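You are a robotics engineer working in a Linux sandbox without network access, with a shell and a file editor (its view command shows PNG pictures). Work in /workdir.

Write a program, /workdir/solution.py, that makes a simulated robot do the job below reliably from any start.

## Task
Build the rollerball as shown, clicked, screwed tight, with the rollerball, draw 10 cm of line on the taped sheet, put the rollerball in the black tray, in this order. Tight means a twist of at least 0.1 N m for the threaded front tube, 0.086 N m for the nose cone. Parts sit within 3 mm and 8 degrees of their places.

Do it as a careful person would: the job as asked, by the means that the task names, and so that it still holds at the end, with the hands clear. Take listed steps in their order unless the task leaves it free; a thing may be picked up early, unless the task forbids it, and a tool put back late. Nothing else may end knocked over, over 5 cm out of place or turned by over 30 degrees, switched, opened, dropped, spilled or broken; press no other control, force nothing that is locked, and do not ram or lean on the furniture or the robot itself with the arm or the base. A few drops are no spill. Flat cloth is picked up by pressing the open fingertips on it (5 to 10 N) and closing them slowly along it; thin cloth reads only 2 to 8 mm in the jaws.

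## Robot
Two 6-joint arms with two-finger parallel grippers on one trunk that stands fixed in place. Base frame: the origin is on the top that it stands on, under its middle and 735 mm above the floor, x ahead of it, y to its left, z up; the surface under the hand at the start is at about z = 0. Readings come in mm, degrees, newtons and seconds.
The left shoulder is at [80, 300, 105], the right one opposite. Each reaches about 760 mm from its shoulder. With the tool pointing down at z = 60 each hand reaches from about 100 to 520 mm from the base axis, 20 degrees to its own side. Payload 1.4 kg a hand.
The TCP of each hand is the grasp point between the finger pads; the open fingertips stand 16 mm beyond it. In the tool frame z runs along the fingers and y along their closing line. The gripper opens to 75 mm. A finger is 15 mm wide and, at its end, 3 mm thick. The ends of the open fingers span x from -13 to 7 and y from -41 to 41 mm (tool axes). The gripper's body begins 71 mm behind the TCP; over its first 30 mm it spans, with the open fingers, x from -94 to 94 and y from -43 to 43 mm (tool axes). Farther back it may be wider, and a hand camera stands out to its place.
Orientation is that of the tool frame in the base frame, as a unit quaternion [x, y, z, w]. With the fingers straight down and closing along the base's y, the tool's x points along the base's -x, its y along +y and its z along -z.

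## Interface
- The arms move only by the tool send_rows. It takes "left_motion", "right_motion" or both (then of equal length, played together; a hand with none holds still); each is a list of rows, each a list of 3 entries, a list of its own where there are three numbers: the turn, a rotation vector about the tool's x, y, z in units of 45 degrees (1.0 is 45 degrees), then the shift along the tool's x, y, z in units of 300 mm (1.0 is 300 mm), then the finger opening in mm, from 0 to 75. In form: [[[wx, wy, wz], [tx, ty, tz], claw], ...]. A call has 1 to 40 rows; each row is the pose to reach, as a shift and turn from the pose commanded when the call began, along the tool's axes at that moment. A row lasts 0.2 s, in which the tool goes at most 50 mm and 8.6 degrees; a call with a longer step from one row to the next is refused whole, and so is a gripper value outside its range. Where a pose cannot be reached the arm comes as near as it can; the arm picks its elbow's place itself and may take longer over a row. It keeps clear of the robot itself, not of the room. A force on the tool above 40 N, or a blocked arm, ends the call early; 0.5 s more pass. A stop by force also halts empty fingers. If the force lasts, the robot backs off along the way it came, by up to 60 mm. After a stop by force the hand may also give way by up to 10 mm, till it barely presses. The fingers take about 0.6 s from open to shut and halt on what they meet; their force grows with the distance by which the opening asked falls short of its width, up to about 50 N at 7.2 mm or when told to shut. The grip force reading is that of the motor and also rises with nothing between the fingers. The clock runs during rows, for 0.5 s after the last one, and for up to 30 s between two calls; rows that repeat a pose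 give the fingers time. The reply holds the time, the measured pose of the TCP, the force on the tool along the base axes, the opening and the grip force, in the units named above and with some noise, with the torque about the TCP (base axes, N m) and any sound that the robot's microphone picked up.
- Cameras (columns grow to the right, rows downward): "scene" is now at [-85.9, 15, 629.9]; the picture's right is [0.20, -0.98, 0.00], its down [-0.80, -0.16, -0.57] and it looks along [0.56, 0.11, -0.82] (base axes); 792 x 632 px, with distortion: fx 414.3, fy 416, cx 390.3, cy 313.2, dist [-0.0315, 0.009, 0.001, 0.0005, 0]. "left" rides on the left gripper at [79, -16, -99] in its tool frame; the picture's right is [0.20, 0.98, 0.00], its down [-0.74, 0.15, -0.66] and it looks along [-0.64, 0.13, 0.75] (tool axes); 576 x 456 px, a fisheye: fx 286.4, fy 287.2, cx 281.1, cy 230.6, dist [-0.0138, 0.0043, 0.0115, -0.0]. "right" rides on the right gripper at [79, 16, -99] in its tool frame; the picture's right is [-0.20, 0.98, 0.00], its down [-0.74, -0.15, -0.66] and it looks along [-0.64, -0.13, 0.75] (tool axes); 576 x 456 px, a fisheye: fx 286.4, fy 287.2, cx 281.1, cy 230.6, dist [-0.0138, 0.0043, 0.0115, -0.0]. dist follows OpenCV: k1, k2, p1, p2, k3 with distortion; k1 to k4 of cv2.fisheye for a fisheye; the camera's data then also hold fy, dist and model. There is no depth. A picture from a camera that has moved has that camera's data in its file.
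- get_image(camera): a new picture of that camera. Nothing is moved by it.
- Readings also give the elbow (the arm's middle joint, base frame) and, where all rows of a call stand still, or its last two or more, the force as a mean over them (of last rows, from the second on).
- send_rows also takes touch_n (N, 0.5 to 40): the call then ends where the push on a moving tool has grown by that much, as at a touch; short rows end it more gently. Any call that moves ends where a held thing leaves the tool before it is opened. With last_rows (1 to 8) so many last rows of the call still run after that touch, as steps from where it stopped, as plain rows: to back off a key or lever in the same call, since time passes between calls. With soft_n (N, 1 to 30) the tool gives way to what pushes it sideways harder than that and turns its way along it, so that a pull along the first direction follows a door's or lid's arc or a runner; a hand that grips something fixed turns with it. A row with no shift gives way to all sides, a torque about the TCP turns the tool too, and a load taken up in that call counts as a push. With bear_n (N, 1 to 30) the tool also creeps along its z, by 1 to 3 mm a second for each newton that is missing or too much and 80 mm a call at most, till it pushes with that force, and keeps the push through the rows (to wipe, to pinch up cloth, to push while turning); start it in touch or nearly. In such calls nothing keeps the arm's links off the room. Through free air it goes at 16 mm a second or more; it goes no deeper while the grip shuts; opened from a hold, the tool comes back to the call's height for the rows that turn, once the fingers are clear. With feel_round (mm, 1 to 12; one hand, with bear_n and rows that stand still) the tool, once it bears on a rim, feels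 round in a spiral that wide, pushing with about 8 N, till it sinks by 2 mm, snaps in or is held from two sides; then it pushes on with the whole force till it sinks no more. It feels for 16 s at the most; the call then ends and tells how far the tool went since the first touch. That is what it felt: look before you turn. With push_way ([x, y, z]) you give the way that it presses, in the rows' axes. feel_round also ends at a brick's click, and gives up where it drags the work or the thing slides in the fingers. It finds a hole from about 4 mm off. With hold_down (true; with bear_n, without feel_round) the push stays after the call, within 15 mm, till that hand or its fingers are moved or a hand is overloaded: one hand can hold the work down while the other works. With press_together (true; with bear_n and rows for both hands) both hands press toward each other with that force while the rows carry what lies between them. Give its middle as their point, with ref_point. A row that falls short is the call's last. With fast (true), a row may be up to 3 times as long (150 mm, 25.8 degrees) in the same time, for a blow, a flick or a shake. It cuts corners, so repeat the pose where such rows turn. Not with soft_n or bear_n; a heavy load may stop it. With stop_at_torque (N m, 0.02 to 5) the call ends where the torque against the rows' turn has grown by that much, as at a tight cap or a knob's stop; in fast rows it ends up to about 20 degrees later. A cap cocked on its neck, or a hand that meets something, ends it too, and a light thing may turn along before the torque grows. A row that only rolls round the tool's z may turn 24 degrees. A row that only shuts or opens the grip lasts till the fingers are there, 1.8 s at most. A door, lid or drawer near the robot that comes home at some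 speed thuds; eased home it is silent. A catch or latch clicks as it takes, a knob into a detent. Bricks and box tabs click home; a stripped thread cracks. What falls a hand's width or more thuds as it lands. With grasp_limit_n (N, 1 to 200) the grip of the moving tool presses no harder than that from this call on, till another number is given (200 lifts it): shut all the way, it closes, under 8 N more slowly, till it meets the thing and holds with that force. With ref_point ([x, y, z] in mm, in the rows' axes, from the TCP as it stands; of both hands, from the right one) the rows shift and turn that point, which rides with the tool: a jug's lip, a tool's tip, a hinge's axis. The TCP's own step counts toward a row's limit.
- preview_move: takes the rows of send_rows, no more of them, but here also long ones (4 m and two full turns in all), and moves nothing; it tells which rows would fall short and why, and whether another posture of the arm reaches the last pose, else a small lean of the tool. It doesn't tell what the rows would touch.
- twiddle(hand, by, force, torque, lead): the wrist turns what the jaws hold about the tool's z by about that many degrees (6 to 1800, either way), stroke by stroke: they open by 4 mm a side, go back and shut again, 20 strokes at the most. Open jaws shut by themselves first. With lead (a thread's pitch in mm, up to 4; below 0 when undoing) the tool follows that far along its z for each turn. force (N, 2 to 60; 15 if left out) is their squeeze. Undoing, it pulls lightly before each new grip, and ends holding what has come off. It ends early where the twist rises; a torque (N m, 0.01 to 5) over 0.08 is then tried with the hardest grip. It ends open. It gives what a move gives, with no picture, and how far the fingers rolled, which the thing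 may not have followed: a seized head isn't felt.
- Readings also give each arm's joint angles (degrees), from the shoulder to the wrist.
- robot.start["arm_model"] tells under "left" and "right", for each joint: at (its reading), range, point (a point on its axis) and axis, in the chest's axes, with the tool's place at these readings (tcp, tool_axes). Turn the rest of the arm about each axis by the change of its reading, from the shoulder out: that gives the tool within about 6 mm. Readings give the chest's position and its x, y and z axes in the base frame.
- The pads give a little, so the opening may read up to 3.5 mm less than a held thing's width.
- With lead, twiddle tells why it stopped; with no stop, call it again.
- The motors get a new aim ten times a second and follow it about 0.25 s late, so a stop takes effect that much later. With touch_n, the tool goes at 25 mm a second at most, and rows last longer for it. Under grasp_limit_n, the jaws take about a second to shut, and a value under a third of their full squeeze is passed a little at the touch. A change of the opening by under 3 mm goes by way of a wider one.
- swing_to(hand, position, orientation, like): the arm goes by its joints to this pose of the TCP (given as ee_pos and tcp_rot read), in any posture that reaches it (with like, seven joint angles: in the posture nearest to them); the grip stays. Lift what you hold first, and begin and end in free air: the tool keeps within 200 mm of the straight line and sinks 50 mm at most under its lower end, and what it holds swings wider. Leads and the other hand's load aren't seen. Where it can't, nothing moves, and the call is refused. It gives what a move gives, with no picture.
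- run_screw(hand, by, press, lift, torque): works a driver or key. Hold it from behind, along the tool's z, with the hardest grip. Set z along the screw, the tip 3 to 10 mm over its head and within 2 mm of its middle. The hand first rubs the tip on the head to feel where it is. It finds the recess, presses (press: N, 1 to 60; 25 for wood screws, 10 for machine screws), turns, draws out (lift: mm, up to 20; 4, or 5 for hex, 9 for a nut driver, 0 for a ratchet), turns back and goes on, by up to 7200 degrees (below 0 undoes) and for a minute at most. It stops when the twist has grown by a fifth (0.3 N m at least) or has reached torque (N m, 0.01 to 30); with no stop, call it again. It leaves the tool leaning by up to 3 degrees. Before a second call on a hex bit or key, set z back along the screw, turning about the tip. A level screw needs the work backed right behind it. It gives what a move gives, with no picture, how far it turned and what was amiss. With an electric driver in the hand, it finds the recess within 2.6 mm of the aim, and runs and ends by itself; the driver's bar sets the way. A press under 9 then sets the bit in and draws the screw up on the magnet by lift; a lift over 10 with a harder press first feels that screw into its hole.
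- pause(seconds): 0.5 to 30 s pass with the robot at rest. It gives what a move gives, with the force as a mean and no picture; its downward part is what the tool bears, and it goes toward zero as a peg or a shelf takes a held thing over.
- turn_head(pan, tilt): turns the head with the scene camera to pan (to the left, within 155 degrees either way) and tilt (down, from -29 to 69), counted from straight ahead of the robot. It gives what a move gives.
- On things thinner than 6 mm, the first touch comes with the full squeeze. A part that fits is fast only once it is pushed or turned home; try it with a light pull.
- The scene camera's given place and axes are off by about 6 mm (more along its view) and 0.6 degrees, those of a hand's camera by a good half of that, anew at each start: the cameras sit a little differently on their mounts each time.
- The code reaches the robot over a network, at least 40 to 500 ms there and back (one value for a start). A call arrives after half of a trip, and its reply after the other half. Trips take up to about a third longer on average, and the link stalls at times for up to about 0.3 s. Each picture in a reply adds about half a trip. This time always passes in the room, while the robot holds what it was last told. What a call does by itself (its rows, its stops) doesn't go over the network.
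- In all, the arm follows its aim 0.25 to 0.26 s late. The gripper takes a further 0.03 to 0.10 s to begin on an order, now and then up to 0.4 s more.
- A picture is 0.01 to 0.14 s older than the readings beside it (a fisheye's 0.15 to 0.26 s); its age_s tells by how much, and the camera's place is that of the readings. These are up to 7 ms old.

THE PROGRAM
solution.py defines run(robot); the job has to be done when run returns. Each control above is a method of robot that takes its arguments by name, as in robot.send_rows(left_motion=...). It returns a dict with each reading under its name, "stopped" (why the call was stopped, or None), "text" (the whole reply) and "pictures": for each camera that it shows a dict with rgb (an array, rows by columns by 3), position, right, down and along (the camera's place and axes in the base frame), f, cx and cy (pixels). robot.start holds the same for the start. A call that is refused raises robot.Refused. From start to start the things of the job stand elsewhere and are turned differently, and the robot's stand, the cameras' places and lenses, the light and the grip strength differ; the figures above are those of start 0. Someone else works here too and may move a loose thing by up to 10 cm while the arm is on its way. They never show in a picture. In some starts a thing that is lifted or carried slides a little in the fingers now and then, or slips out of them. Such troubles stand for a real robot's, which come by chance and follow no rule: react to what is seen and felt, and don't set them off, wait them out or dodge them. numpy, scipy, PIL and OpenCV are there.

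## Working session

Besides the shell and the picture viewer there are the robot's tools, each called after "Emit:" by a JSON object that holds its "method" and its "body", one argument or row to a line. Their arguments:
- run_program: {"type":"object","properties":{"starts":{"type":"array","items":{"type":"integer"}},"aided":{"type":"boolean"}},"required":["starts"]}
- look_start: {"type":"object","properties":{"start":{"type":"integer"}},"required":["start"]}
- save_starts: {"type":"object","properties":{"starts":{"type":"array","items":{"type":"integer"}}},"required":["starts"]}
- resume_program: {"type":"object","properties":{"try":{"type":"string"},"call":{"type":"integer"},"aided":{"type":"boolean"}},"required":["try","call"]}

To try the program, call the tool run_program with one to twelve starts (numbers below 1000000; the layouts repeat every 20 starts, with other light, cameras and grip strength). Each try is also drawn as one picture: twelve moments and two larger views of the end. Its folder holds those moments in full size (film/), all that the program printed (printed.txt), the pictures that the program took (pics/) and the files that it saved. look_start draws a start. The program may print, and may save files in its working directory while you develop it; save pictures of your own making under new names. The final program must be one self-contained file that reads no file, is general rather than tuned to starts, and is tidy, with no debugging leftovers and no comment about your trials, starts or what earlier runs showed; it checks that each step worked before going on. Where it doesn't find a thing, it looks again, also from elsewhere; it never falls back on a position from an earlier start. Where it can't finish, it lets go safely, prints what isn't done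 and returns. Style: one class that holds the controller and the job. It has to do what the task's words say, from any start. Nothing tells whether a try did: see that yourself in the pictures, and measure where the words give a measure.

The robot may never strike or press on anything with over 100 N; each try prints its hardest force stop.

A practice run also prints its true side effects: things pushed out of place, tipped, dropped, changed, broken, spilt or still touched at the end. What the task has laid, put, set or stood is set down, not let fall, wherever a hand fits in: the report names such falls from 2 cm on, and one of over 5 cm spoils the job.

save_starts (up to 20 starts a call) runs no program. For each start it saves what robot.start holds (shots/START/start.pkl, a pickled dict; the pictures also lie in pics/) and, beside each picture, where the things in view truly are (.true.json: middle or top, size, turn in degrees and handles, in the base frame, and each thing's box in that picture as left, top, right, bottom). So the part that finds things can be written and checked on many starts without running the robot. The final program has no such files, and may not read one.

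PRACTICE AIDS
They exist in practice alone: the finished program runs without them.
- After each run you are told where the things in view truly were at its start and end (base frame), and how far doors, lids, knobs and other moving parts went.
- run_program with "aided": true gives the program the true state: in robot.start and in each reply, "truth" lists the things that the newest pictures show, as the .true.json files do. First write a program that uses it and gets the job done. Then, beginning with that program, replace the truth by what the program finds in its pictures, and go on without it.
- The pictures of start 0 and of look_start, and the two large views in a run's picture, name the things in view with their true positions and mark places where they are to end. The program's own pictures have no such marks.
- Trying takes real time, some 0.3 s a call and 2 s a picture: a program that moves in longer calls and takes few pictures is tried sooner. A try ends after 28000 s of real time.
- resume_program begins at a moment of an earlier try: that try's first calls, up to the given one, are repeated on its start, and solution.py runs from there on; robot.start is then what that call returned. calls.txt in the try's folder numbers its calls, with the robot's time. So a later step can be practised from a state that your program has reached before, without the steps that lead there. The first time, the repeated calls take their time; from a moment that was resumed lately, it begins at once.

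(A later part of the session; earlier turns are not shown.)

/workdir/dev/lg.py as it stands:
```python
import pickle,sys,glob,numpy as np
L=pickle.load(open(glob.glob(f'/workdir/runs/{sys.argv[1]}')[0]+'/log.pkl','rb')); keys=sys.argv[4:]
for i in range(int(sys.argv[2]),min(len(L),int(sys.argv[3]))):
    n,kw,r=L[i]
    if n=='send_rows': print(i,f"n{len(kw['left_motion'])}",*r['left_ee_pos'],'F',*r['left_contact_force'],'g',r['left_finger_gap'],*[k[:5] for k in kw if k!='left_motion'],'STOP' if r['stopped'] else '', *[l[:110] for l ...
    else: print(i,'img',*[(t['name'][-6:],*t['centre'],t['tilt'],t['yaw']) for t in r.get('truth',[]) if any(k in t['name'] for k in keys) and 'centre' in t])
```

Emit:
{"method": "run_program", "body": {
  "starts": [840,841,842,843,844,846,848,849,851,853,855,857],
  "aided": true
}}

```text
start 840: the program ran to its end; ended at 1056 s after 476 calls; force stops 0; side effects: none; picture: runs/041_start840/film.png
truly, at the start (base frame, mm): brass balance weight middle [238.0, 306.0, 36.0], turned -120.0 degrees; red band middle [304.0, 419.0, 29.0], turned -120.0 degrees; black grip sleeve middle [305.0, 317.0, 39.0], turned -120.0 degrees; white ring middle [282.0, 381.0, 29.0], turned -120.0 degrees; ink refill middle [349.0, 393.0, 68.0], turned -120.0 degrees; threaded front tube middle [327.0, 355.0, 52.0], turned -120.0 degrees; nose cone middle [260.0, 344.0, 39.0], turned -120.0 degrees; rollerball middle [270.0, 160.0, 54.0], turned -90.0 degrees; taped sheet middle [290.0, 25.0, 0.0], its own corners [[202.0, 87.0, 0.0], [202.0, -37.0, 0.0], [378.0, -37.0, 0.0], [378.0, 87.0, 0.0]], 100% lying open; tray top [421.0, 91.0, 4.0], turned -92.0 degrees; square water flask middle [420.0, -330.0, 31.0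], turned -90.0 degrees; flask cap middle [420.0, -260.0, 8.0], turned -90.0 degrees; pen parts board middle [293.0, 349.0, 18.0], turned -120.0 degrees; mixing dish middle [420.0, -410.0, 9.0], turned -90.0 degrees; paint caddy middle [275.0, -340.0, 14.0], turned -90.0 degrees; leaflet middle [585.0, 228.0, 133.0], turned -91.0 degrees
truly, at the end (base frame, mm): red band middle [270.0, 160.0, 86.0], turned -169.0 degrees; black grip sleeve middle [270.0, 160.0, 115.0], turned -156.0 degrees; white ring middle [270.0, 160.0, 130.0], turned -126.0 degrees; ink refill middle [270.0, 160.0, 101.0], turned -156.0 degrees; threaded front tube middle [270.0, 160.0, 114.0], turned 178.0 degrees; rollerball middle [270.0, 160.0, 54.0], turned -90.0 degrees; taped sheet middle [290.0, 25.0, 0.0], its own corners [[202.0, 87.0, 0.0], [202.0, -37.0, 0.0], [378.0, -37.0, 0.0], [378.0, 87.0, 0.0]], 100% lying open; tray top [421.0, 91.0, 4.0], turned -92.0 degrees; square water flask middle [420.0, -330.0, 31.0], turned -90.0 degrees; flask cap middle [420.0, -260.0, 8.0], turned -90.0 degrees; mixing dish middle [420.0, -410.0, 9.0], turned -90.0 degrees; paint caddy middle [275.0, -340.0, 14.0], turned -90.0 degrees; medium blue brush middle [323.0, -152.0, 18.0], turned -90.0 degrees; leaflet middle [601.0, 228.0, 133.0], turned -95.0 degrees; thin red brush middle [323.0, -116.0, 17.0], turned -90.0 degrees; brush rest middle [303.0, -115.0, 9.0], turned -90.0 degrees
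NOTE drop nose cone rise [251. 343. 175.] c 267
Trouble: the nose cone slipped from the fingers.
Trouble: the nose cone was not found.
NOTE  -> cone c 451 [498. 432.   7.] -173 ([149.0, 388.0, 7.0], 105, -144.0)
Trouble: the nose cone is not where it was expected.
NOTE  -> cone c 473 [526. 433.   7.] -67 ([149.0, 388.0, 7.0], 105, -144.0)
Trouble: the arm has no room for a step.
NOTE  -> cone c 474 [526. 433.   7.] -67 ([149.0, 388.0, 7.0], 105, -144.0)
NOTE  -> cone c 475 [526. 433.   7.] -67 ([149.0, 388.0, 7.0], 105, -144.0)
Not done: fitting the nose cone, drawing the line, putting the rollerball in the tray.
calls 477 pics 122 t 1056.3 cpu 344 real 1863

start 841: the program ran to its end; ended at 773 s after 457 calls; force stops 0; side effects: none; picture: runs/041_start841/film.png
truly, at the start (base frame, mm): brass balance weight middle [361.0, 309.0, 36.0], turned -89.0 degrees; red band middle [360.0, 441.0, 29.0], turned -89.0 degrees; black grip sleeve middle [413.0, 354.0, 39.0], turned -89.0 degrees; white ring middle [360.0, 397.0, 29.0], turned -89.0 degrees; ink refill middle [412.0, 442.0, 68.0], turned -89.0 degrees; threaded front tube middle [412.0, 398.0, 52.0], turned -89.0 degrees; nose cone middle [361.0, 353.0, 39.0], turned -89.0 degrees; rollerball middle [270.0, 160.0, 54.0], turned -90.0 degrees; taped sheet middle [290.0, 25.0, 0.0], its own corners [[202.0, 87.0, 0.0], [202.0, -37.0, 0.0], [378.0, -37.0, 0.0], [378.0, 87.0, 0.0]], 100% lying open; tray top [430.0, 85.0, 4.0], turned -82.0 degrees; square water flask middle [420.0, -330.0, 31.0], turned -90.0 degrees; flask cap middle [420.0, -260.0, 8.0], turned -90.0 degrees; pen parts board middle [387.0, 375.0, 18.0], turned -89.0 degrees; mixing dish middle [420.0, -410.0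, 9.0], turned -90.0 degrees; paint caddy middle [275.0, -340.0, 14.0], turned -90.0 degrees; medium blue brush middle [323.0, -152.0, 18.0], turned -90.0 degrees
truly, at the end (base frame, mm): red band middle [431.0, 86.0, 14.0], turned -172.0 degrees; black grip sleeve middle [435.0, 58.0, 14.0], turned -172.0 degrees; white ring middle [438.0, 43.0, 14.0], turned -172.0 degrees; threaded front tube middle [435.0, 58.0, 14.0], turned -172.0 degrees; nose cone middle [439.0, 28.0, 14.0], turned -172.0 degrees; rollerball middle [427.0, 119.0, 14.0], turned -172.0 degrees; taped sheet middle [290.0, 25.0, 0.0], its own corners [[202.0, 87.0, 0.0], [202.0, -37.0, 0.0], [378.0, -37.0, 0.0], [378.0, 87.0, 0.0]], 100% lying open; tray top [430.0, 85.0, 4.0], turned -82.0 degrees; square water flask middle [420.0, -330.0, 31.0], turned -90.0 degrees; flask cap middle [420.0, -260.0, 8.0], turned -90.0 degrees; mixing dish middle [420.0, -410.0, 9.0], turned -90.0 degrees; paint caddy middle [275.0, -340.0, 14.0], turned -90.0 degrees; medium blue brush middle [323.0, -152.0, 18.0], turned -90.0 degrees; black tray middle [430.0, 85.0, 8.0], turned -82.0 degrees; thin red brush middle [323.0, -116.0, 17.0], turned -90.0 degrees; brush rest middle [303.0, -115.0, 9.0], turned -90.0 degrees
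NOTE drop threaded front tube rise [423. 395. 178.] c 134
Trouble: the threaded front tube slipped from the fingers.
NOTE  -> tube c 144 [421. 398.  48.] S ([413.0, 397.0, 52.0], 0, -90.0)
NOTE drop rollerball rise [353.  86.  83.] c 393
Trouble: the rollerball slipped from the fingers.
NOTE  -> ball c 416 [286.  48.  10.] -145 ([301.0, 68.0, 11.0], 90, 125.0)
line 130
The job is done.
calls 458 pics 85 t 773.1 cpu 141 real 1833

start 842: the program ran to its end; ended at 753 s after 452 calls; force stops 0; side effects: none; picture: runs/041_start842/film.png
truly, at the start (base frame, mm): brass balance weight middle [232.0, 296.0, 36.0], turned -97.0 degrees; red band middle [249.0, 427.0, 29.0], turned -97.0 degrees; black grip sleeve middle [289.0, 333.0, 39.0], turned -97.0 degrees; white ring middle [243.0, 383.0, 29.0], turned -97.0 degrees; ink refill middle [300.0, 420.0, 68.0], turned -97.0 degrees; threaded front tube middle [295.0, 376.0, 52.0], turned -97.0 degrees; nose cone middle [238.0, 339.0, 39.0], turned -97.0 degrees; rollerball middle [270.0, 160.0, 54.0], turned -90.0 degrees; taped sheet middle [290.0, 25.0, 0.0], its own corners [[202.0, 87.0, 0.0], [202.0, -37.0, 0.0], [378.0, -37.0, 0.0], [378.0, 87.0, 0.0]], 100% lying open; tray top [435.0, 188.0, 4.0], turned -79.0 degrees; square water flask middle [420.0, -330.0, 31.0], turned -90.0 degrees; flask cap middle [420.0, -260.0, 8.0], turned -90.0 degrees; mixing dish middle [420.0, -410.0, 9.0], turned -90.0 degrees; black tray middle [435.0, 188.0, 8.0], turned -79.0 degrees; paint caddy middle [275.0, -340.0, 14.0], turned -90.0 degrees; pen parts board middle [266.0, 358.0, 18.0], turned -97.0 degrees
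truly, at the end (base frame, mm): red band middle [436.0, 189.0, 14.0], turned -169.0 degrees; black grip sleeve middle [442.0, 160.0, 14.0], turned -168.0 degrees; white ring middle [445.0, 145.0, 14.0], turned -169.0 degrees; threaded front tube middle [442.0, 161.0, 14.0], turned -168.0 degrees; nose cone middle [448.0, 130.0, 14.0], turned -160.0 degrees; rollerball middle [430.0, 220.0, 14.0], turned -169.0 degrees; taped sheet middle [290.0, 25.0, 0.0], its own corners [[202.0, 87.0, 0.0], [202.0, -37.0, 0.0], [378.0, -37.0, 0.0], [378.0, 87.0, 0.0]], 100% lying open; tray top [435.0, 188.0, 4.0], turned -79.0 degrees; square water flask middle [420.0, -330.0, 31.0], turned -90.0 degrees; flask cap middle [420.0, -260.0, 8.0], turned -90.0 degrees; mixing dish middle [420.0, -410.0, 9.0], turned -90.0 degrees; paint caddy middle [275.0, -340.0, 14.0], turned -90.0 degrees; black tray middle [435.0, 188.0, 8.0], turned -79.0 degrees; medium blue brush middle [323.0, -152.0, 18.0], turned -90.0 degrees; thin red brush middle [323.0, -116.0, 17.0], turned -90.0 degrees; brush rest middle [303.0, -115.0, 9.0], turned -90.0 degrees
NOTE drop brass weight mid [280. 233. 176.] c 72
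Trouble: the brass weight slipped from the fingers.
NOTE  -> ight c 92 [278. 232.  10.] S ([259.0, 233.0, 10.0], 0, -125.0)
NOTE drop nose cone mid [292. 240. 180.] c 303
Trouble: the nose cone slipped from the fingers.
NOTE  -> cone c 322 [294. 240.  13.] S ([275.0, 241.0, 13.0], 0, -109.0)
line 124
The job is done.
calls 453 pics 90 t 753.4 cpu 120 real 1636

start 843: the program ran to its end; ended at 370 s after 186 calls; force stops 0; side effects: none; picture: runs/041_start843/film.png
truly, at the start (base frame, mm): brass balance weight middle [239.0, 289.0, 36.0], turned -119.0 degrees; red band middle [304.0, 404.0, 29.0], turned -119.0 degrees; black grip sleeve middle [306.0, 302.0, 39.0], turned -119.0 degrees; white ring middle [282.0, 366.0, 29.0], turned -119.0 degrees; ink refill middle [349.0, 379.0, 68.0], turned -119.0 degrees; threaded front tube middle [328.0, 341.0, 52.0], turned -119.0 degrees; nose cone middle [261.0, 327.0, 39.0], turned -119.0 degrees; rollerball middle [270.0, 160.0, 54.0], turned -90.0 degrees; taped sheet middle [290.0, 25.0, 0.0], its own corners [[202.0, 87.0, 0.0], [202.0, -37.0, 0.0], [378.0, -37.0, 0.0], [378.0, 87.0, 0.0]], 100% lying open; tray top [453.0, 102.0, 4.0], turned -89.0 degrees; square water flask middle [420.0, -330.0, 31.0], turned -90.0 degrees; flask cap middle [420.0, -260.0, 8.0], turned -90.0 degrees; pen parts board middle [294.0, 334.0, 18.0], turned -119.0 degrees; mixing dish middle [420.0, -410.0, 9.0], turned -90.0 degrees; paint caddy middle [275.0, -340.0, 14.0], turned -90.0 degrees; medium blue brush middle [323.0, -152.0, 18.0], turned -90.0 degrees
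truly, at the end (base frame, mm): brass balance weight middle [237.0, 291.0, 36.0], turned -120.0 degrees; black grip sleeve middle [304.0, 303.0, 39.0], turned -120.0 degrees; ink refill middle [305.0, 248.0, 26.0], turned -116.0 degrees; rollerball middle [270.0, 160.0, 54.0], turned -90.0 degrees; taped sheet middle [290.0, 25.0, 0.0], its own corners [[202.0, 87.0, 0.0], [202.0, -37.0, 0.0], [378.0, -37.0, 0.0], [378.0, 87.0, 0.0]], 100% lying open; tray top [453.0, 102.0, 4.0], turned -89.0 degrees; square water flask middle [420.0, -330.0, 31.0], turned -90.0 degrees; flask cap middle [420.0, -260.0, 8.0], turned -90.0 degrees; mixing dish middle [420.0, -410.0, 9.0], turned -90.0 degrees; paint caddy middle [275.0, -340.0, 14.0], turned -90.0 degrees; medium blue brush middle [323.0, -152.0, 18.0], turned -90.0 degrees; black tray middle [453.0, 102.0, 8.0], turned -89.0 degrees; thick black brush middle [323.0, -80.0, 19.0], turned -90.0 degrees; thin red brush middle [323.0, -116.0, 17.0], turned -90.0 degrees; brush rest middle [303.0, -115.0, 9.0], turned -90.0 degrees; leaflet middle [644.0, -345.0, 133.0], turned -90.0 degrees
NOTE drop ink refill mid [328. 254. 111.] c 39
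Trouble: the ink refill slipped from the fingers.
NOTE  -> fill c 67 [299. 254.  25.] -18 ([306.0, 248.0, 27.0], 66, -116.0)
Trouble: the hand met something on its way to the ink refill.
Trouble: the ink refill was not found.
Not done: fitting the ink refill, fitting the brass weight, fitting the red band, fitting 
calls 187 pics 76 t 370.1 cpu 122 real 696

start 844: the program ran to its end; ended at 840 s after 486 calls; force stops 0; side effects: none; picture: runs/041_start844/film.png
truly, at the start (base frame, mm): brass balance weight middle [269.0, 351.0, 36.0], turned -55.0 degrees; red band middle [194.0, 460.0, 29.0], turned -55.0 degrees; black grip sleeve middle [287.0, 417.0, 39.0], turned -55.0 degrees; white ring middle [219.0, 424.0, 29.0], turned -55.0 degrees; ink refill middle [236.0, 490.0, 68.0], turned -55.0 degrees; threaded front tube middle [261.0, 453.0, 52.0], turned -55.0 degrees; nose cone middle [244.0, 388.0, 39.0], turned -55.0 degrees; rollerball middle [270.0, 210.0, 54.0], turned -90.0 degrees; taped sheet middle [290.0, 75.0, 0.0], its own corners [[202.0, 137.0, 0.0], [202.0, 13.0, 0.0], [378.0, 13.0, 0.0], [378.0, 137.0, 0.0]], 100% lying open; tray top [441.0, 240.0, 4.0], turned -104.0 degrees; square water flask middle [420.0, -280.0, 31.0], turned -90.0 degrees; mixing dish middle [420.0, -360.0, 9.0], turned -90.0 degrees; black tray middle [441.0, 240.0, 8.0], turned -104.0 degrees; flask cap middle [420.0, -210.0, 8.0], turned -90.0 degrees; paint caddy middle [275.0, -290.0, 14.0], turned -90.0 degrees; pen parts board middle [253.0, 420.0, 18.0], turned -55.0 degrees
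truly, at the end (base frame, mm): red band middle [435.0, 243.0, 14.0], turned 165.0 degrees; black grip sleeve middle [427.0, 215.0, 15.0], turned 165.0 degrees; white ring middle [423.0, 201.0, 15.0], turned 165.0 degrees; threaded front tube middle [427.0, 216.0, 15.0], turned 165.0 degrees; nose cone middle [419.0, 186.0, 15.0], turned 165.0 degrees; rollerball middle [443.0, 275.0, 15.0], turned 165.0 degrees; taped sheet middle [290.0, 75.0, 0.0], its own corners [[202.0, 137.0, 0.0], [202.0, 13.0, 0.0], [378.0, 13.0, 0.0], [378.0, 137.0, 0.0]], 100% lying open; tray top [436.0, 246.0, 4.0], turned -105.0 degrees; square water flask middle [420.0, -280.0, 31.0], turned -90.0 degrees; mixing dish middle [420.0, -360.0, 9.0], turned -90.0 degrees; flask cap middle [420.0, -210.0, 8.0], turned -90.0 degrees; paint caddy middle [275.0, -290.0, 14.0], turned -90.0 degrees; black tray middle [436.0, 246.0, 8.0], turned -105.0 degrees; medium blue brush middle [323.0, -102.0, 18.0], turned -90.0 degrees; leaflet middle [644.0, -295.0, 133.0], turned -90.0 degrees; leaflet middle [616.0, 218.0, 133.0], turned -90.0 degrees
NOTE drop ink refill mid [298. 369. 110.] c 39
Trouble: the ink refill slipped from the fingers.
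NOTE  -> fill c 59 [214. 350.  21.] -142 ([214.0, 347.0, 20.0], 108, 76.0)
NOTE drop white ring rise [217. 430. 173.] c 313
Trouble: the white ring slipped from the fingers.
NOTE  -> ring c 322 [216. 431.  24.] S ([219.0, 424.0, 29.0], 0, -56.0)
line 122
The job is done.
calls 487 pics 86 t 839.4 cpu 112 real 1749

start 846: the program ran to its end; ended at 1465 s after 1227 calls; force stops 0; side effects: none; picture: runs/041_start846/film.png
truly, at the start (base frame, mm): brass balance weight middle [256.0, 262.0, 36.0], turned -119.0 degrees; red band middle [321.0, 377.0, 29.0], turned -119.0 degrees; black grip sleeve middle [323.0, 275.0, 39.0], turned -119.0 degrees; white ring middle [299.0, 339.0, 29.0], turned -119.0 degrees; ink refill middle [366.0, 351.0, 68.0], turned -119.0 degrees; threaded front tube middle [344.0, 313.0, 52.0], turned -119.0 degrees; nose cone middle [277.0, 300.0, 39.0], turned -119.0 degrees; rollerball middle [270.0, 110.0, 54.0], turned -90.0 degrees; taped sheet middle [290.0, -25.0, 0.0], its own corners [[202.0, 37.0, 0.0], [202.0, -87.0, 0.0], [378.0, -87.0, 0.0], [378.0, 37.0, 0.0]], 100% lying open; tray top [470.0, -32.0, 4.0], turned -92.0 degrees; flask cap middle [420.0, -310.0, 8.0], turned -90.0 degrees; square water flask middle [420.0, -380.0, 31.0], turned -90.0 degrees; pen parts board middle [311.0, 307.0, 18.0], turned -119.0 degrees; medium blue brush middle [323.0, -202.0, 18.0], turned -90.0 degrees; paint caddy middle [275.0, -390.0, 14.0], turned -90.0 degrees; thin red brush middle [323.0, -166.0, 17.0], turned -90.0 degrees
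truly, at the end (base frame, mm): brass balance weight middle [270.0, 110.0, 88.0], turned -158.0 degrees; red band middle [291.0, -27.0, 4.0], turned 173.0 degrees; black grip sleeve middle [323.0, 275.0, 39.0], turned -119.0 degrees; white ring middle [299.0, 339.0, 29.0], turned -119.0 degrees; ink refill middle [270.0, 110.0, 101.0], turned -160.0 degrees; threaded front tube middle [344.0, 313.0, 52.0], turned -119.0 degrees; nose cone middle [277.0, 300.0, 39.0], turned -119.0 degrees; rollerball middle [270.0, 110.0, 54.0], turned -90.0 degrees; taped sheet middle [290.0, -25.0, 0.0], its own corners [[202.0, 37.0, 0.0], [202.0, -87.0, 0.0], [378.0, -87.0, 0.0], [378.0, 37.0, 0.0]], 100% lying open; tray top [470.0, -32.0, 4.0], turned -92.0 degrees; flask cap middle [420.0, -310.0, 8.0], turned -90.0 degrees; square water flask middle [420.0, -380.0, 31.0], turned -90.0 degrees; medium blue brush middle [323.0, -202.0, 18.0], turned -90.0 degrees; paint caddy middle [275.0, -390.0, 14.0], turned -90.0 degrees; thin red brush middle [323.0, -166.0, 17.0], turned -90.0 degrees; mixing dish middle [420.0, -460.0, 9.0], turned -90.0 degrees
NOTE drop red band over [273. 111. 137.] c 111
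Trouble: the red band slipped from the fingers.
NOTE  -> band c 122 [272. 111. 102.] S ([268.0, 111.0, 98.0], 33, -156.0)
Trouble: the red band did not go on.
NOTE  -> band c 303 [272. 112. 178.] S ([268.0, 112.0, 99.0], 31, -159.0)
NOTE  -> band c 489 [272. 113. 178.] S ([268.0, 112.0, 99.0], 25, -164.0)
NOTE  -> band c 703 [270. 113. 179.] S ([267.0, 113.0, 100.0], 20, -168.0)
NOTE  -> band c 865 [271. 114. 179.] S ([269.0, 112.0, 99.0], 22, -169.0)
NOTE  -> band c 1026 [270. 113. 179.] S ([268.0, 111.0, 98.0], 21, -171.0)
Not done: fitting the red band, fitting the threaded front tube, fitting the black grip sl
calls 1228 pics 377 t 1465.3 cpu 249 real 2957

start 848: the program ran to its end; ended at 759 s after 416 calls; force stops 0; side effects: none; picture: runs/041_start848/film.png
truly, at the start (base frame, mm): brass balance weight middle [318.0, 253.0, 36.0], turned -97.0 degrees; red band middle [334.0, 384.0, 29.0], turned -97.0 degrees; black grip sleeve middle [375.0, 290.0, 39.0], turned -97.0 degrees; white ring middle [329.0, 340.0, 29.0], turned -97.0 degrees; ink refill middle [386.0, 377.0, 68.0], turned -97.0 degrees; threaded front tube middle [380.0, 334.0, 52.0], turned -97.0 degrees; nose cone middle [323.0, 296.0, 39.0], turned -97.0 degrees; rollerball middle [220.0, 110.0, 54.0], turned -90.0 degrees; taped sheet middle [240.0, -25.0, 0.0], its own corners [[152.0, 37.0, 0.0], [152.0, -87.0, 0.0], [328.0, -87.0, 0.0], [328.0, 37.0, 0.0]], 100% lying open; tray top [399.0, 48.0, 4.0], turned -85.0 degrees; flask cap middle [370.0, -310.0, 8.0], turned -90.0 degrees; pen parts board middle [352.0, 315.0, 18.0], turned -97.0 degrees; square water flask middle [370.0, -380.0, 31.0], turned -90.0 degrees; medium blue brush middle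 [273.0, -202.0, 18.0], turned -90.0 degrees; mixing dish middle [370.0, -460.0, 9.0], turned -90.0 degrees; leaflet middle [594.0, -395.0, 133.0], turned -90.0 degrees
truly, at the end (base frame, mm): red band middle [401.0, 52.0, 14.0], turned -175.0 degrees; black grip sleeve middle [403.0, 23.0, 15.0], turned -175.0 degrees; white ring middle [404.0, 8.0, 15.0], turned -175.0 degrees; threaded front tube middle [403.0, 24.0, 14.0], turned -175.0 degrees; nose cone middle [406.0, -7.0, 14.0], turned -175.0 degrees; rollerball middle [397.0, 84.0, 14.0], turned 5.0 degrees; taped sheet middle [240.0, -25.0, 0.0], its own corners [[152.0, 37.0, 0.0], [152.0, -87.0, 0.0], [328.0, -87.0, 0.0], [328.0, 37.0, 0.0]], 100% lying open; tray top [399.0, 48.0, 4.0], turned -85.0 degrees; flask cap middle [370.0, -310.0, 8.0], turned -90.0 degrees; square water flask middle [370.0, -380.0, 31.0], turned -90.0 degrees; medium blue brush middle [273.0, -202.0, 18.0], turned -90.0 degrees; mixing dish middle [370.0, -460.0, 9.0], turned -90.0 degrees; black tray middle [399.0, 48.0, 8.0], turned -85.0 degrees; leaflet middle [594.0, -395.0, 133.0], turned -90.0 degrees; thin red brush middle [273.0, -166.0, 17.0], turned -90.0 degrees; paint caddy middle [225.0, -390.0, 14.0], turned -90.0 degrees
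NOTE drop black grip sleeve over [219. 113. 145.] c 211
Trouble: the black grip sleeve slipped from the fingers.
NOTE  -> eeve c 222 [219. 113. 115.] S ([220.0, 110.0, 115.0], 0, -146.0)
NOTE drop rollerball mid [229. 140.  66.] c 349
Trouble: the rollerball slipped from the fingers.
NOTE  -> ball c 375 [288.  81.   9.] -99 ([294.0, 111.0, 10.0], 90, -8.0)
line 124
The job is done.
calls 417 pics 77 t 759.1 cpu 147 real 1628

start 849: the program ran to its end; ended at 980 s after 555 calls; force stops 0; side effects: none; picture: runs/041_start849/film.png
truly, at the start (base frame, mm): brass balance weight middle [262.0, 273.0, 36.0], turned -53.0 degrees; black grip sleeve middle [277.0, 339.0, 39.0], turned -53.0 degrees; white ring middle [209.0, 343.0, 29.0], turned -53.0 degrees; ink refill middle [224.0, 410.0, 68.0], turned -53.0 degrees; threaded front tube middle [251.0, 375.0, 52.0], turned -53.0 degrees; nose cone middle [235.0, 308.0, 39.0], turned -53.0 degrees; rollerball middle [270.0, 160.0, 54.0], turned -90.0 degrees; taped sheet middle [290.0, 25.0, 0.0], its own corners [[202.0, 87.0, 0.0], [202.0, -37.0, 0.0], [378.0, -37.0, 0.0], [378.0, 87.0, 0.0]], 100% lying open; tray top [427.0, 71.0, 4.0], turned -84.0 degrees; square water flask middle [420.0, -330.0, 31.0], turned -90.0 degrees; flask cap middle [420.0, -260.0, 8.0], turned -90.0 degrees; mixing dish middle [420.0, -410.0, 9.0], turned -90.0 degrees; paint caddy middle [275.0, -340.0, 14.0], turned -90.0 degrees; pen parts board middle [243.0, 341.0, 18.0], turned -53.0 degrees; medium blue brush middle [323.0, -152.0, 18.0], turned -90.0 degrees; thin red brush middle [323.0, -116.0, 17.0], turned -90.0 degrees
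truly, at the end (base frame, mm): red band middle [429.0, 71.0, 14.0], turned -175.0 degrees; black grip sleeve middle [431.0, 42.0, 15.0], turned -175.0 degrees; white ring middle [433.0, 26.0, 14.0], turned -175.0 degrees; threaded front tube middle [431.0, 42.0, 15.0], turned -175.0 degrees; nose cone middle [434.0, 11.0, 14.0], turned -175.0 degrees; rollerball middle [425.0, 103.0, 15.0], turned -175.0 degrees; taped sheet middle [290.0, 25.0, 1.0], its own corners [[202.0, 88.0, 0.0], [202.0, -37.0, 0.0], [378.0, -37.0, 0.0], [378.0, 87.0, 0.0]], 100% lying open; tray top [427.0, 71.0, 4.0], turned -84.0 degrees; square water flask middle [420.0, -330.0, 31.0], turned -90.0 degrees; flask cap middle [420.0, -260.0, 8.0], turned -90.0 degrees; mixing dish middle [420.0, -410.0, 9.0], turned -90.0 degrees; paint caddy middle [275.0, -340.0, 14.0], turned -90.0 degrees; medium blue brush middle [323.0, -152.0, 18.0], turned -90.0 degrees; black tray middle [427.0, 71.0, 8.0], turned -84.0 degrees; leaflet middle [598.0, 160.0, 133.0], turned -87.0 degrees; thin red brush middle [323.0, -116.0, 17.0], turned -90.0 degrees
NOTE drop ink refill over [273. 161.  92.] c 48
Trouble: the ink refill slipped from the fingers.
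NOTE  -> fill c 56 [275. 159. 101.] S ([270.0, 160.0, 102.0], 0, -75.0)
Trouble: the ink refill was not found.
NOTE  -> fill c 146 [228. 106.   4.] -45 ([224.0, 106.0, 3.0], 90, 45.0)
NOTE drop red band mid [269. 268. 187.] c 224
Trouble: the red band slipped from the fingers.
NOTE  -> band c 242 [265. 279.  28.] S ([261.0, 278.0, 29.0], 0, -61.0)
line 128
The job is done.
calls 556 pics 121 t 979.9 cpu 135 real 2017

start 851: the program ran to its end; ended at 1152 s after 419 calls; force stops 0; side effects: gp grip on the floor; gp nose on the floor; picture: runs/041_start851/film.png
truly, at the start (base frame, mm): brass balance weight middle [259.0, 283.0, 36.0], turned -50.0 degrees; black grip sleeve middle [271.0, 350.0, 39.0], turned -50.0 degrees; white ring middle [203.0, 350.0, 29.0], turned -50.0 degrees; ink refill middle [215.0, 417.0, 68.0], turned -50.0 degrees; threaded front tube middle [243.0, 383.0, 52.0], turned -50.0 degrees; nose cone middle [231.0, 316.0, 39.0], turned -50.0 degrees; rollerball middle [270.0, 160.0, 54.0], turned -90.0 degrees; taped sheet middle [290.0, 25.0, 0.0], its own corners [[202.0, 87.0, 0.0], [202.0, -37.0, 0.0], [378.0, -37.0, 0.0], [378.0, 87.0, 0.0]], 100% lying open; tray top [447.0, 148.0, 4.0], turned -90.0 degrees; square water flask middle [420.0, -330.0, 31.0], turned -90.0 degrees; flask cap middle [420.0, -260.0, 8.0], turned -90.0 degrees; mixing dish middle [420.0, -410.0, 9.0], turned -90.0 degrees; paint caddy middle [275.0, -340.0, 14.0], turned -90.0 degrees; black tray middle [447.0, 148.0, 8.0], turned -90.0 degrees; pen parts board middle [237.0, 350.0, 18.0], turned -50.0 degrees; medium blue brush middle [323.0, -152.0, 18.0], turned -90.0 degrees
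truly, at the end (base frame, mm): red band middle [270.0, 160.0, 86.0], turned -82.0 degrees; ink refill middle [270.0, 160.0, 101.0], turned -116.0 degrees; threaded front tube middle [270.0, 160.0, 114.0], turned -95.0 degrees; rollerball middle [270.0, 160.0, 54.0], turned -90.0 degrees; taped sheet middle [290.0, 25.0, 0.0], its own corners [[202.0, 87.0, 0.0], [202.0, -37.0, 0.0], [378.0, -37.0, 0.0], [378.0, 87.0, 0.0]], 100% lying open; tray top [447.0, 148.0, 4.0], turned -90.0 degrees; square water flask middle [420.0, -330.0, 31.0], turned -90.0 degrees; flask cap middle [420.0, -260.0, 8.0], turned -90.0 degrees; mixing dish middle [420.0, -410.0, 9.0], turned -90.0 degrees; paint caddy middle [275.0, -340.0, 14.0], turned -90.0 degrees; medium blue brush middle [323.0, -152.0, 18.0], turned -90.0 degrees; thick black brush middle [323.0, -80.0, 19.0], turned -90.0 degrees; black tray middle [447.0, 148.0, 8.0], turned -90.0 degrees; thin red brush middle [323.0, -116.0, 17.0], turned -90.0 degrees; brush rest middle [303.0, -115.0, 9.0], turned -90.0 degrees; leaflet middle [644.0, -345.0, 133.0], turned -90.0 degrees
NOTE drop black grip sleeve rise [247. 353. 170.] c 200
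Trouble: the black grip sleeve slipped from the fingers.
NOTE  -> eeve c 228 [215. 336.  36.] -23 ([240.0, 332.0, 36.0], 90, 67.0)
Trouble: the fingers missed the black grip sleeve.
Trouble: the black grip sleeve was not found.
Not done: fitting the black grip sleeve, fitting the white ring, fitting the nose cone, dr
calls 420 pics 113 t 1151.8 cpu 432 real 2001

start 853: the program ran to its end; ended at 272 s after 74 calls; force stops 0; side effects: none; picture: runs/041_start853/film.png
truly, at the start (base frame, mm): brass balance weight middle [343.0, 254.0, 36.0], turned -78.0 degrees; red band middle [315.0, 383.0, 29.0], turned -78.0 degrees; black grip sleeve middle [385.0, 308.0, 39.0], turned -78.0 degrees; white ring middle [324.0, 340.0, 29.0], turned -78.0 degrees; ink refill middle [366.0, 394.0, 68.0], turned -78.0 degrees; threaded front tube middle [375.0, 351.0, 52.0], turned -78.0 degrees; nose cone middle [270.0, 227.0, 7.0], turned -47.0 degrees; rollerball middle [220.0, 110.0, 54.0], turned -90.0 degrees; taped sheet middle [240.0, -25.0, 0.0], its own corners [[152.0, 37.0, 0.0], [152.0, -87.0, 0.0], [328.0, -87.0, 0.0], [328.0, 37.0, 0.0]], 100% lying open; tray top [372.0, 58.0, 4.0], turned -91.0 degrees; flask cap middle [370.0, -310.0, 8.0], turned -90.0 degrees; pen parts board middle [355.0, 324.0, 18.0], turned -78.0 degrees; square water flask middle [370.0, -380.0, 31.0], turned -90.0 degrees; leaflet middle [557.0, 186.0, 133.0], turned -85.0 degrees; medium blue brush middle [273.0, -202.0, 18.0], turned -90.0 degrees; mixing dish middle [370.0, -460.0, 9.0], turned -90.0 degrees
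truly, at the end (base frame, mm): brass balance weight middle [343.0, 255.0, 36.0], turned -78.0 degrees; red band middle [315.0, 384.0, 29.0], turned -78.0 degrees; black grip sleeve middle [385.0, 308.0, 39.0], turned -78.0 degrees; white ring middle [325.0, 341.0, 29.0], turned -78.0 degrees; ink refill middle [444.0, 424.0, 3.0], turned -100.0 degrees; threaded front tube middle [375.0, 352.0, 52.0], turned -78.0 degrees; nose cone middle [270.0, 227.0, 7.0], turned -47.0 degrees; rollerball middle [220.0, 110.0, 54.0], turned -90.0 degrees; taped sheet middle [240.0, -25.0, 0.0], its own corners [[152.0, 37.0, 0.0], [152.0, -87.0, 0.0], [328.0, -87.0, 0.0], [328.0, 37.0, 0.0]], 100% lying open; tray top [372.0, 58.0, 4.0], turned -91.0 degrees; flask cap middle [370.0, -310.0, 8.0], turned -90.0 degrees; square water flask middle [370.0, -380.0, 31.0], turned -90.0 degrees; pen parts board middle [355.0, 325.0, 18.0], turned -78.0 degrees; medium blue brush middle [273.0, -202.0, 18.0], turned -90.0 degrees; mixing dish middle [370.0, -460.0, 9.0], turned -90.0 degrees; leaflet middle [594.0, -395.0, 133.0], turned -90.0 degrees
NOTE drop ink refill rise [374. 393. 108.] c 40
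Trouble: the ink refill slipped from the fingers.
NOTE  -> fill c 67 [415. 431.   6.] 172 ([444.0, 424.0, 3.0], 90, -100.0)
Trouble: the arm has no room for a step.
NOTE  -> fill c 69 [415. 431.   6.] 172 ([444.0, 424.0, 3.0], 90, -100.0)
NOTE  -> fill c 70 [415. 431.   6.] 172 ([444.0, 424.0, 3.0], 90, -100.0)
NOTE  -> fill c 71 [415. 431.   6.] 172 ([444.0, 424.0, 3.0], 90, -100.0)
NOTE  -> fill c 72 [415. 431.   6.] 172 ([444.0, 424.0, 3.0], 90, -100.0)
NOTE  -> fill c 73 [415. 431.   6.] 172 ([444.0, 424.0, 3.0], 90, -100.0)
Not done: fitting the ink refill, fitting the brass weight, fitting the red band, fitting 
calls 75 pics 23 t 271.9 cpu 182 real 550

start 855: the program ran to its end; ended at 722 s after 358 calls; force stops 1, the hardest at 41 N; side effects: none; picture: runs/041_start855/film.png
truly, at the start (base frame, mm): brass balance weight middle [333.0, 319.0, 36.0], turned -116.0 degrees; red band middle [392.0, 438.0, 29.0], turned -116.0 degrees; black grip sleeve middle [399.0, 336.0, 39.0], turned -116.0 degrees; white ring middle [372.0, 399.0, 29.0], turned -116.0 degrees; ink refill middle [438.0, 415.0, 68.0], turned -116.0 degrees; threaded front tube middle [419.0, 376.0, 52.0], turned -116.0 degrees; nose cone middle [353.0, 359.0, 39.0], turned -116.0 degrees; rollerball middle [270.0, 160.0, 54.0], turned -90.0 degrees; taped sheet middle [290.0, 25.0, 0.0], its own corners [[202.0, 87.0, 0.0], [202.0, -37.0, 0.0], [378.0, -37.0, 0.0], [378.0, 87.0, 0.0]], 100% lying open; tray top [441.0, 127.0, 4.0], turned -83.0 degrees; square water flask middle [420.0, -330.0, 31.0], turned -90.0 degrees; flask cap middle [420.0, -260.0, 8.0], turned -90.0 degrees; pen parts board middle [386.0, 367.0, 18.0], turned -116.0 degrees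; mixing dish middle [420.0, -410.0, 9.0], turned -90.0 degrees; paint caddy middle [275.0, -340.0, 14.0], turned -90.0 degrees; medium blue brush middle [323.0, -152.0, 18.0], turned -90.0 degrees
truly, at the end (base frame, mm): red band middle [270.0, 160.0, 86.0], turned -128.0 degrees; black grip sleeve middle [401.0, 336.0, 39.0], turned -116.0 degrees; white ring middle [374.0, 398.0, 29.0], turned -116.0 degrees; ink refill middle [270.0, 160.0, 101.0], turned 22.0 degrees; threaded front tube middle [382.0, 254.0, 8.0], turned -82.0 degrees; nose cone middle [355.0, 358.0, 39.0], turned -116.0 degrees; rollerball middle [270.0, 160.0, 54.0], turned -90.0 degrees; taped sheet middle [290.0, 25.0, 0.0], its own corners [[202.0, 87.0, 0.0], [202.0, -37.0, 0.0], [378.0, -37.0, 0.0], [378.0, 87.0, 0.0]], 100% lying open; tray top [441.0, 127.0, 4.0], turned -83.0 degrees; square water flask middle [420.0, -330.0, 31.0], turned -90.0 degrees; flask cap middle [420.0, -260.0, 8.0], turned -90.0 degrees; mixing dish middle [420.0, -410.0, 9.0], turned -90.0 degrees; paint caddy middle [275.0, -340.0, 14.0], turned -90.0 degrees; medium blue brush middle [323.0, -152.0, 18.0], turned -90.0 degrees; pen parts board middle [387.0, 367.0, 18.0], turned -116.0 degrees; thin red brush middle [323.0, -116.0, 17.0], turned -90.0 degrees
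NOTE drop ink refill mid [416. 272. 121.] c 43
Trouble: the ink refill slipped from the fingers.
NOTE  -> fill c 63 [334. 289.   1.] 166 ([316.0, 288.0, 3.0], 90, -104.0)
NOTE  -> fill c 138 [289. 163. 101.] S ([270.0, 160.0, 102.0], 0, 23.0)
NOTE drop threaded front tube mid [395. 262. 184.] c 234
Trouble: the threaded front tube slipped from the fingers.
NOTE  -> tube c 252 [402. 256.   7.] -174 ([382.0, 254.0, 8.0], 98, -82.0)
Trouble: the hand met something on its way to the threaded front tube.
NOTE  -> tube c 276 [402. 256.   7.] -174 ([382.0, 254.0, 8.0], 98, -82.0)
NOTE  -> tube c 308 [402. 255.   6.] -174 ([382.0, 254.0, 8.0], 98, -82.0)
NOTE  -> tube c 354 [401. 256.   7.] -174 ([382.0, 254.0, 8.0], 98, -82.0)
Trouble: the arm has no room for a step.
NOTE  -> tube c 356 [401. 256.   7.] -174 ([382.0, 254.0, 8.0], 98, -82.0)
NOTE  -> tube c 357 [401. 256.   7.] -174 ([382.0, 254.0, 8.0], 98, -82.0)
Not done: fitting the threaded front tube, fitting the black grip sleeve, fitting the whit
calls 359 pics 93 t 722.0 cpu 272 real 1318

start 857: the program ran to its end; ended at 892 s after 471 calls; force stops 0; side effects: none; picture: runs/041_start857/film.png
truly, at the start (base frame, mm): brass balance weight middle [296.0, 263.0, 36.0], turned -88.0 degrees; red band middle [292.0, 395.0, 29.0], turned -88.0 degrees; black grip sleeve middle [347.0, 309.0, 39.0], turned -88.0 degrees; white ring middle [294.0, 351.0, 29.0], turned -88.0 degrees; ink refill middle [344.0, 397.0, 68.0], turned -88.0 degrees; threaded front tube middle [346.0, 353.0, 52.0], turned -88.0 degrees; nose cone middle [295.0, 307.0, 39.0], turned -88.0 degrees; rollerball middle [270.0, 160.0, 54.0], turned -90.0 degrees; taped sheet middle [290.0, 25.0, 0.0], its own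 corners [[202.0, 87.0, 0.0], [202.0, -37.0, 0.0], [378.0, -37.0, 0.0], [378.0, 87.0, 0.0]], 100% lying open; tray top [425.0, 72.0, 4.0], turned -83.0 degrees; square water flask middle [420.0, -330.0, 31.0], turned -90.0 degrees; flask cap middle [420.0, -260.0, 8.0], turned -90.0 degrees; pen parts board middle [320.0, 330.0, 18.0], turned -88.0 degrees; mixing dish middle [420.0, -410.0, 9.0], turned -90.0 degrees; paint caddy middle [275.0, -340.0, 14.0], turned -90.0 degrees; medium blue brush middle [323.0, -152.0, 18.0], turned -90.0 degrees
truly, at the end (base frame, mm): red band middle [427.0, 73.0, 14.0], turned -173.0 degrees; black grip sleeve middle [430.0, 45.0, 15.0], turned 7.0 degrees; white ring middle [432.0, 29.0, 15.0], turned -173.0 degrees; threaded front tube middle [430.0, 45.0, 15.0], turned -173.0 degrees; nose cone middle [434.0, 14.0, 14.0], turned -172.0 degrees; rollerball middle [423.0, 105.0, 15.0], turned -173.0 degrees; taped sheet middle [290.0, 25.0, 0.0], its own corners [[202.0, 87.0, 0.0], [202.0, -37.0, 0.0], [378.0, -37.0, 0.0], [378.0, 87.0, 0.0]], 100% lying open; tray top [425.0, 71.0, 4.0], turned -82.0 degrees; square water flask middle [420.0, -330.0, 31.0], turned -90.0 degrees; flask cap middle [420.0, -260.0, 8.0], turned -90.0 degrees; mixing dish middle [420.0, -410.0, 9.0], turned -90.0 degrees; paint caddy middle [275.0, -340.0, 14.0], turned -90.0 degrees; medium blue brush middle [323.0, -152.0, 18.0], turned -90.0 degrees; black tray middle [425.0, 71.0, 8.0], turned -82.0 degrees; thin red brush middle [323.0, -116.0, 17.0], turned -90.0 degrees; brush rest middle [303.0, -115.0, 9.0], turned -90.0 degrees
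NOTE drop threaded front tube over [272. 162. 155.] c 138
Trouble: the threaded front tube slipped from the fingers.
NOTE  -> tube c 146 [275. 162. 119.] S ([270.0, 160.0, 118.0], 0, -119.0)
NOTE drop black grip sleeve rise [353. 312. 170.] c 209
Trouble: the black grip sleeve slipped from the fingers.
NOTE  -> eeve c 237 [331. 306.  34.] -164 ([327.0, 304.0, 36.0], 90, -74.0)
line 126
The job is done.
calls 472 pics 88 t 892.0 cpu 112 real 1925
```

```bash
cd /workdir/dev; sed -n '/drop black/,$p' ../runs/041_start851/out.txt | head -14; python3 lg.py 041_start851 226 248 sleeve cone; echo; sed -n '/drop threaded/,$p' ../runs/041_start855/out.txt | head -24;  python3 lg.py 041_start855 252 266 tube
```

```text
NOTE drop black grip sleeve rise [247. 353. 170.] c 200
Trouble: the black grip sleeve slipped from the fingers.
  recover black grip sleeve c 202 fit 52 
  confirm leeve c 210 2 [(246.0, 354.0, 26.0, 'S', -0.2)]
  tray [425.89 148.01   0.26] 89.8 0.73
  check leeve c 228 fit 61 [219. 335.  35.] True (array([214., 336.,  36.]), -23, 0.33)
NOTE  -> eeve c 228 [215. 336.  36.] -23 ([240.0, 332.0, 36.0], 90, 67.0)
Trouble: the fingers missed the black grip sleeve.
  recover black grip sleeve c 249 fit 65 
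  check leeve c 268 fit 68 [511. 334.  10.] False (array([504., 319.,   9.]), 86, -0.14)
  check leeve c 276 fit 70 [185. 356.  37.] False (array([201., 365.,  37.]), 'S', -0.24)
  check leeve c 294 fit 75 [303. 341.   9.] False (array([301., 339.,  10.]), -49, 0.13)
  check leeve c 302 fit 75 [511. 334.  10.] False (array([506., 316.,   9.]), 86, -0.12)
  check leeve c 314 fit 76 [303. 328.  35.] False (array([301., 338.,  10.]), -48, 0.06)
226 n11 242.4 339.9 197.2 F -0.1 -0.6 0.9 g 24.1 
227 n5 244.3 339.4 97.1 F 0.2 -0.4 1.3 g 24.1 
228 img ('sleeve', 240.0, 332.0, 36.0, 90, 67.0) ('e cone', 231.0, 316.0, 39.0, 0, -51.0)
229 n5 242.5 339.6 194.8 F -1.0 -1.5 -1.6 g 24.1 
230 n11 237.9 333.3 197.3 F -0.3 1.2 -0.2 g 41.0 
231 n5 241.5 334.7 105.7 F 0.3 -0.7 1.5 g 41.0 
232 img ('sleeve', 240.0, 332.0, 36.0, 90, 67.0) ('e cone', 231.0, 316.0, 39.0, 0, -51.0)
233 n6 234.1 346.0 84.8 F 0.1 0.3 1.1 g 41.0 
234 n2 235.0 345.4 81.1 F -0.8 -1.4 -0.7 g 41.0 touch STOP
235 n2 234.8 346.2 80.1 F -0.2 -2.1 -1.8 g 41.0 touch STOP
236 n2 233.6 343.4 70.8 F -2.2 0.1 1.3 g 41.0 touch STOP
237 n2 233.3 341.7 69.8 F 0.4 1.4 -0.5 g 41.0 touch STOP
238 n2 233.1 341.4 64.1 F -0.1 0.8 -0.9 g 41.0 touch STOP
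239 n2 233.0 342.1 62.6 F 0.0 0.2 -0.5 g 41.0 touch STOP
240 n2 234.5 344.6 60.1 F 0.2 -0.8 0.8 g 41.0 touch 
241 n2 234.8 345.2 59.2 F -0.8 -0.7 0.2 g 41.0 
242 img ('sleeve', 242.0, 338.0, 36.0, 90, 67.0) ('e cone', 233.0, 321.0, 39.0, 0, -50.0)
243 n2 236.8 351.8 58.7 F 0.5 -1.5 -1.0 g 41.0 
244 n2 237.9 352.4 60.2 F 1.3 0.3 1.6 g 41.0 
245 n2 238.2 352.0 56.6 F 0.7 0.5 0.6 g 41.0 touch STOP
246 n2 238.0 352.1 56.4 F -0.8 0.4 4.2 g 41.0 touch 
247 n2 238.0 352.2 55.8 F -2.8 -0.7 7.5 g 41.0 touch 

NOTE drop threaded front tube mid [395. 262. 184.] c 234
Trouble: the threaded front tube slipped from the fingers.
  recover threaded front tube c 236 fit 64 
  check  tube c 252 fit 68 [402. 258.   8.] True (array([403., 256.,   7.]), -174, 0.23)
NOTE  -> tube c 252 [402. 256.   7.] -174 ([382.0, 254.0, 8.0], 98, -82.0)
Trouble: the hand met something on its way to the threaded front tube.
  recover threaded front tube c 259 fit 69 
  check  tube c 276 fit 73 [403. 257.   9.] True (array([403., 256.,   7.]), -174, 0.23)
NOTE  -> tube c 276 [402. 256.   7.] -174 ([382.0, 254.0, 8.0], 98, -82.0)
Trouble: the hand met something on its way to the threaded front tube.
  recover threaded front tube c 283 fit 74 
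  check  tube c 308 fit 82 [402. 256.   9.] True (array([403., 255.,   7.]), -174, 0.24)
NOTE  -> tube c 308 [402. 255.   6.] -174 ([382.0, 254.0, 8.0], 98, -82.0)
Trouble: the hand met something on its way to the threaded front tube.
  recover threaded front tube c 315 fit 83 
  check  tube c 340 fit 91 [436. 257.   9.] False (array([435., 246.,  15.]), 1, -0.0)
  check  tube c 354 fit 95 [401. 256.   9.] True (array([403., 256.,   7.]), -174, 0.25)
NOTE  -> tube c 354 [401. 256.   7.] -174 ([382.0, 254.0, 8.0], 98, -82.0)
Trouble: the arm has no room for a step.
  recover threaded front tube c 355 fit 95 
NOTE  -> tube c 356 [401. 256.   7.] -174 ([382.0, 254.0, 8.0], 98, -82.0)
Trouble: the arm has no room for a step.
  recover threaded front tube c 356 fit 95 
NOTE  -> tube c 357 [401. 256.   7.] -174 ([382.0, 254.0, 8.0], 98, -82.0)
252 img ('t tube', 382.0, 254.0, 8.0, 98, -82.0)
253 n6 383.5 256.1 188.1 F -2.6 -1.1 -2.1 g 24.0 
254 n5 397.7 257.1 190.0 F 1.2 0.7 0.4 g 43.0 
255 n5 400.2 258.7 78.7 F -0.3 -0.2 1.4 g 43.0 
256 img ('t tube', 382.0, 254.0, 8.0, 98, -82.0)
257 n2 400.2 259.0 48.3 F -3.0 0.4 0.0 g 43.0 
258 n2 399.6 259.0 43.6 F -3.5 0.3 0.9 g 43.0 touch STOP
259 n2 399.1 259.1 43.5 F -4.1 1.3 -0.6 g 43.0 touch STOP
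260 n3 399.3 259.0 43.4 F -3.4 0.4 -1.1 g 43.0 grasp 
261 n7 397.6 258.6 189.4 F 0.5 0.1 -1.3 g 43.0 
262 n4 365.2 248.2 192.9 F 2.7 0.3 1.1 g 43.0 
263 img ('t tube', 382.0, 254.0, 8.0, 98, -82.0)
264 n6 365.3 342.2 192.7 F 1.9 0.4 1.8 g 43.0 
265 img ('t tube', 382.0, 254.0, 8.0, 98, -82.0)
```

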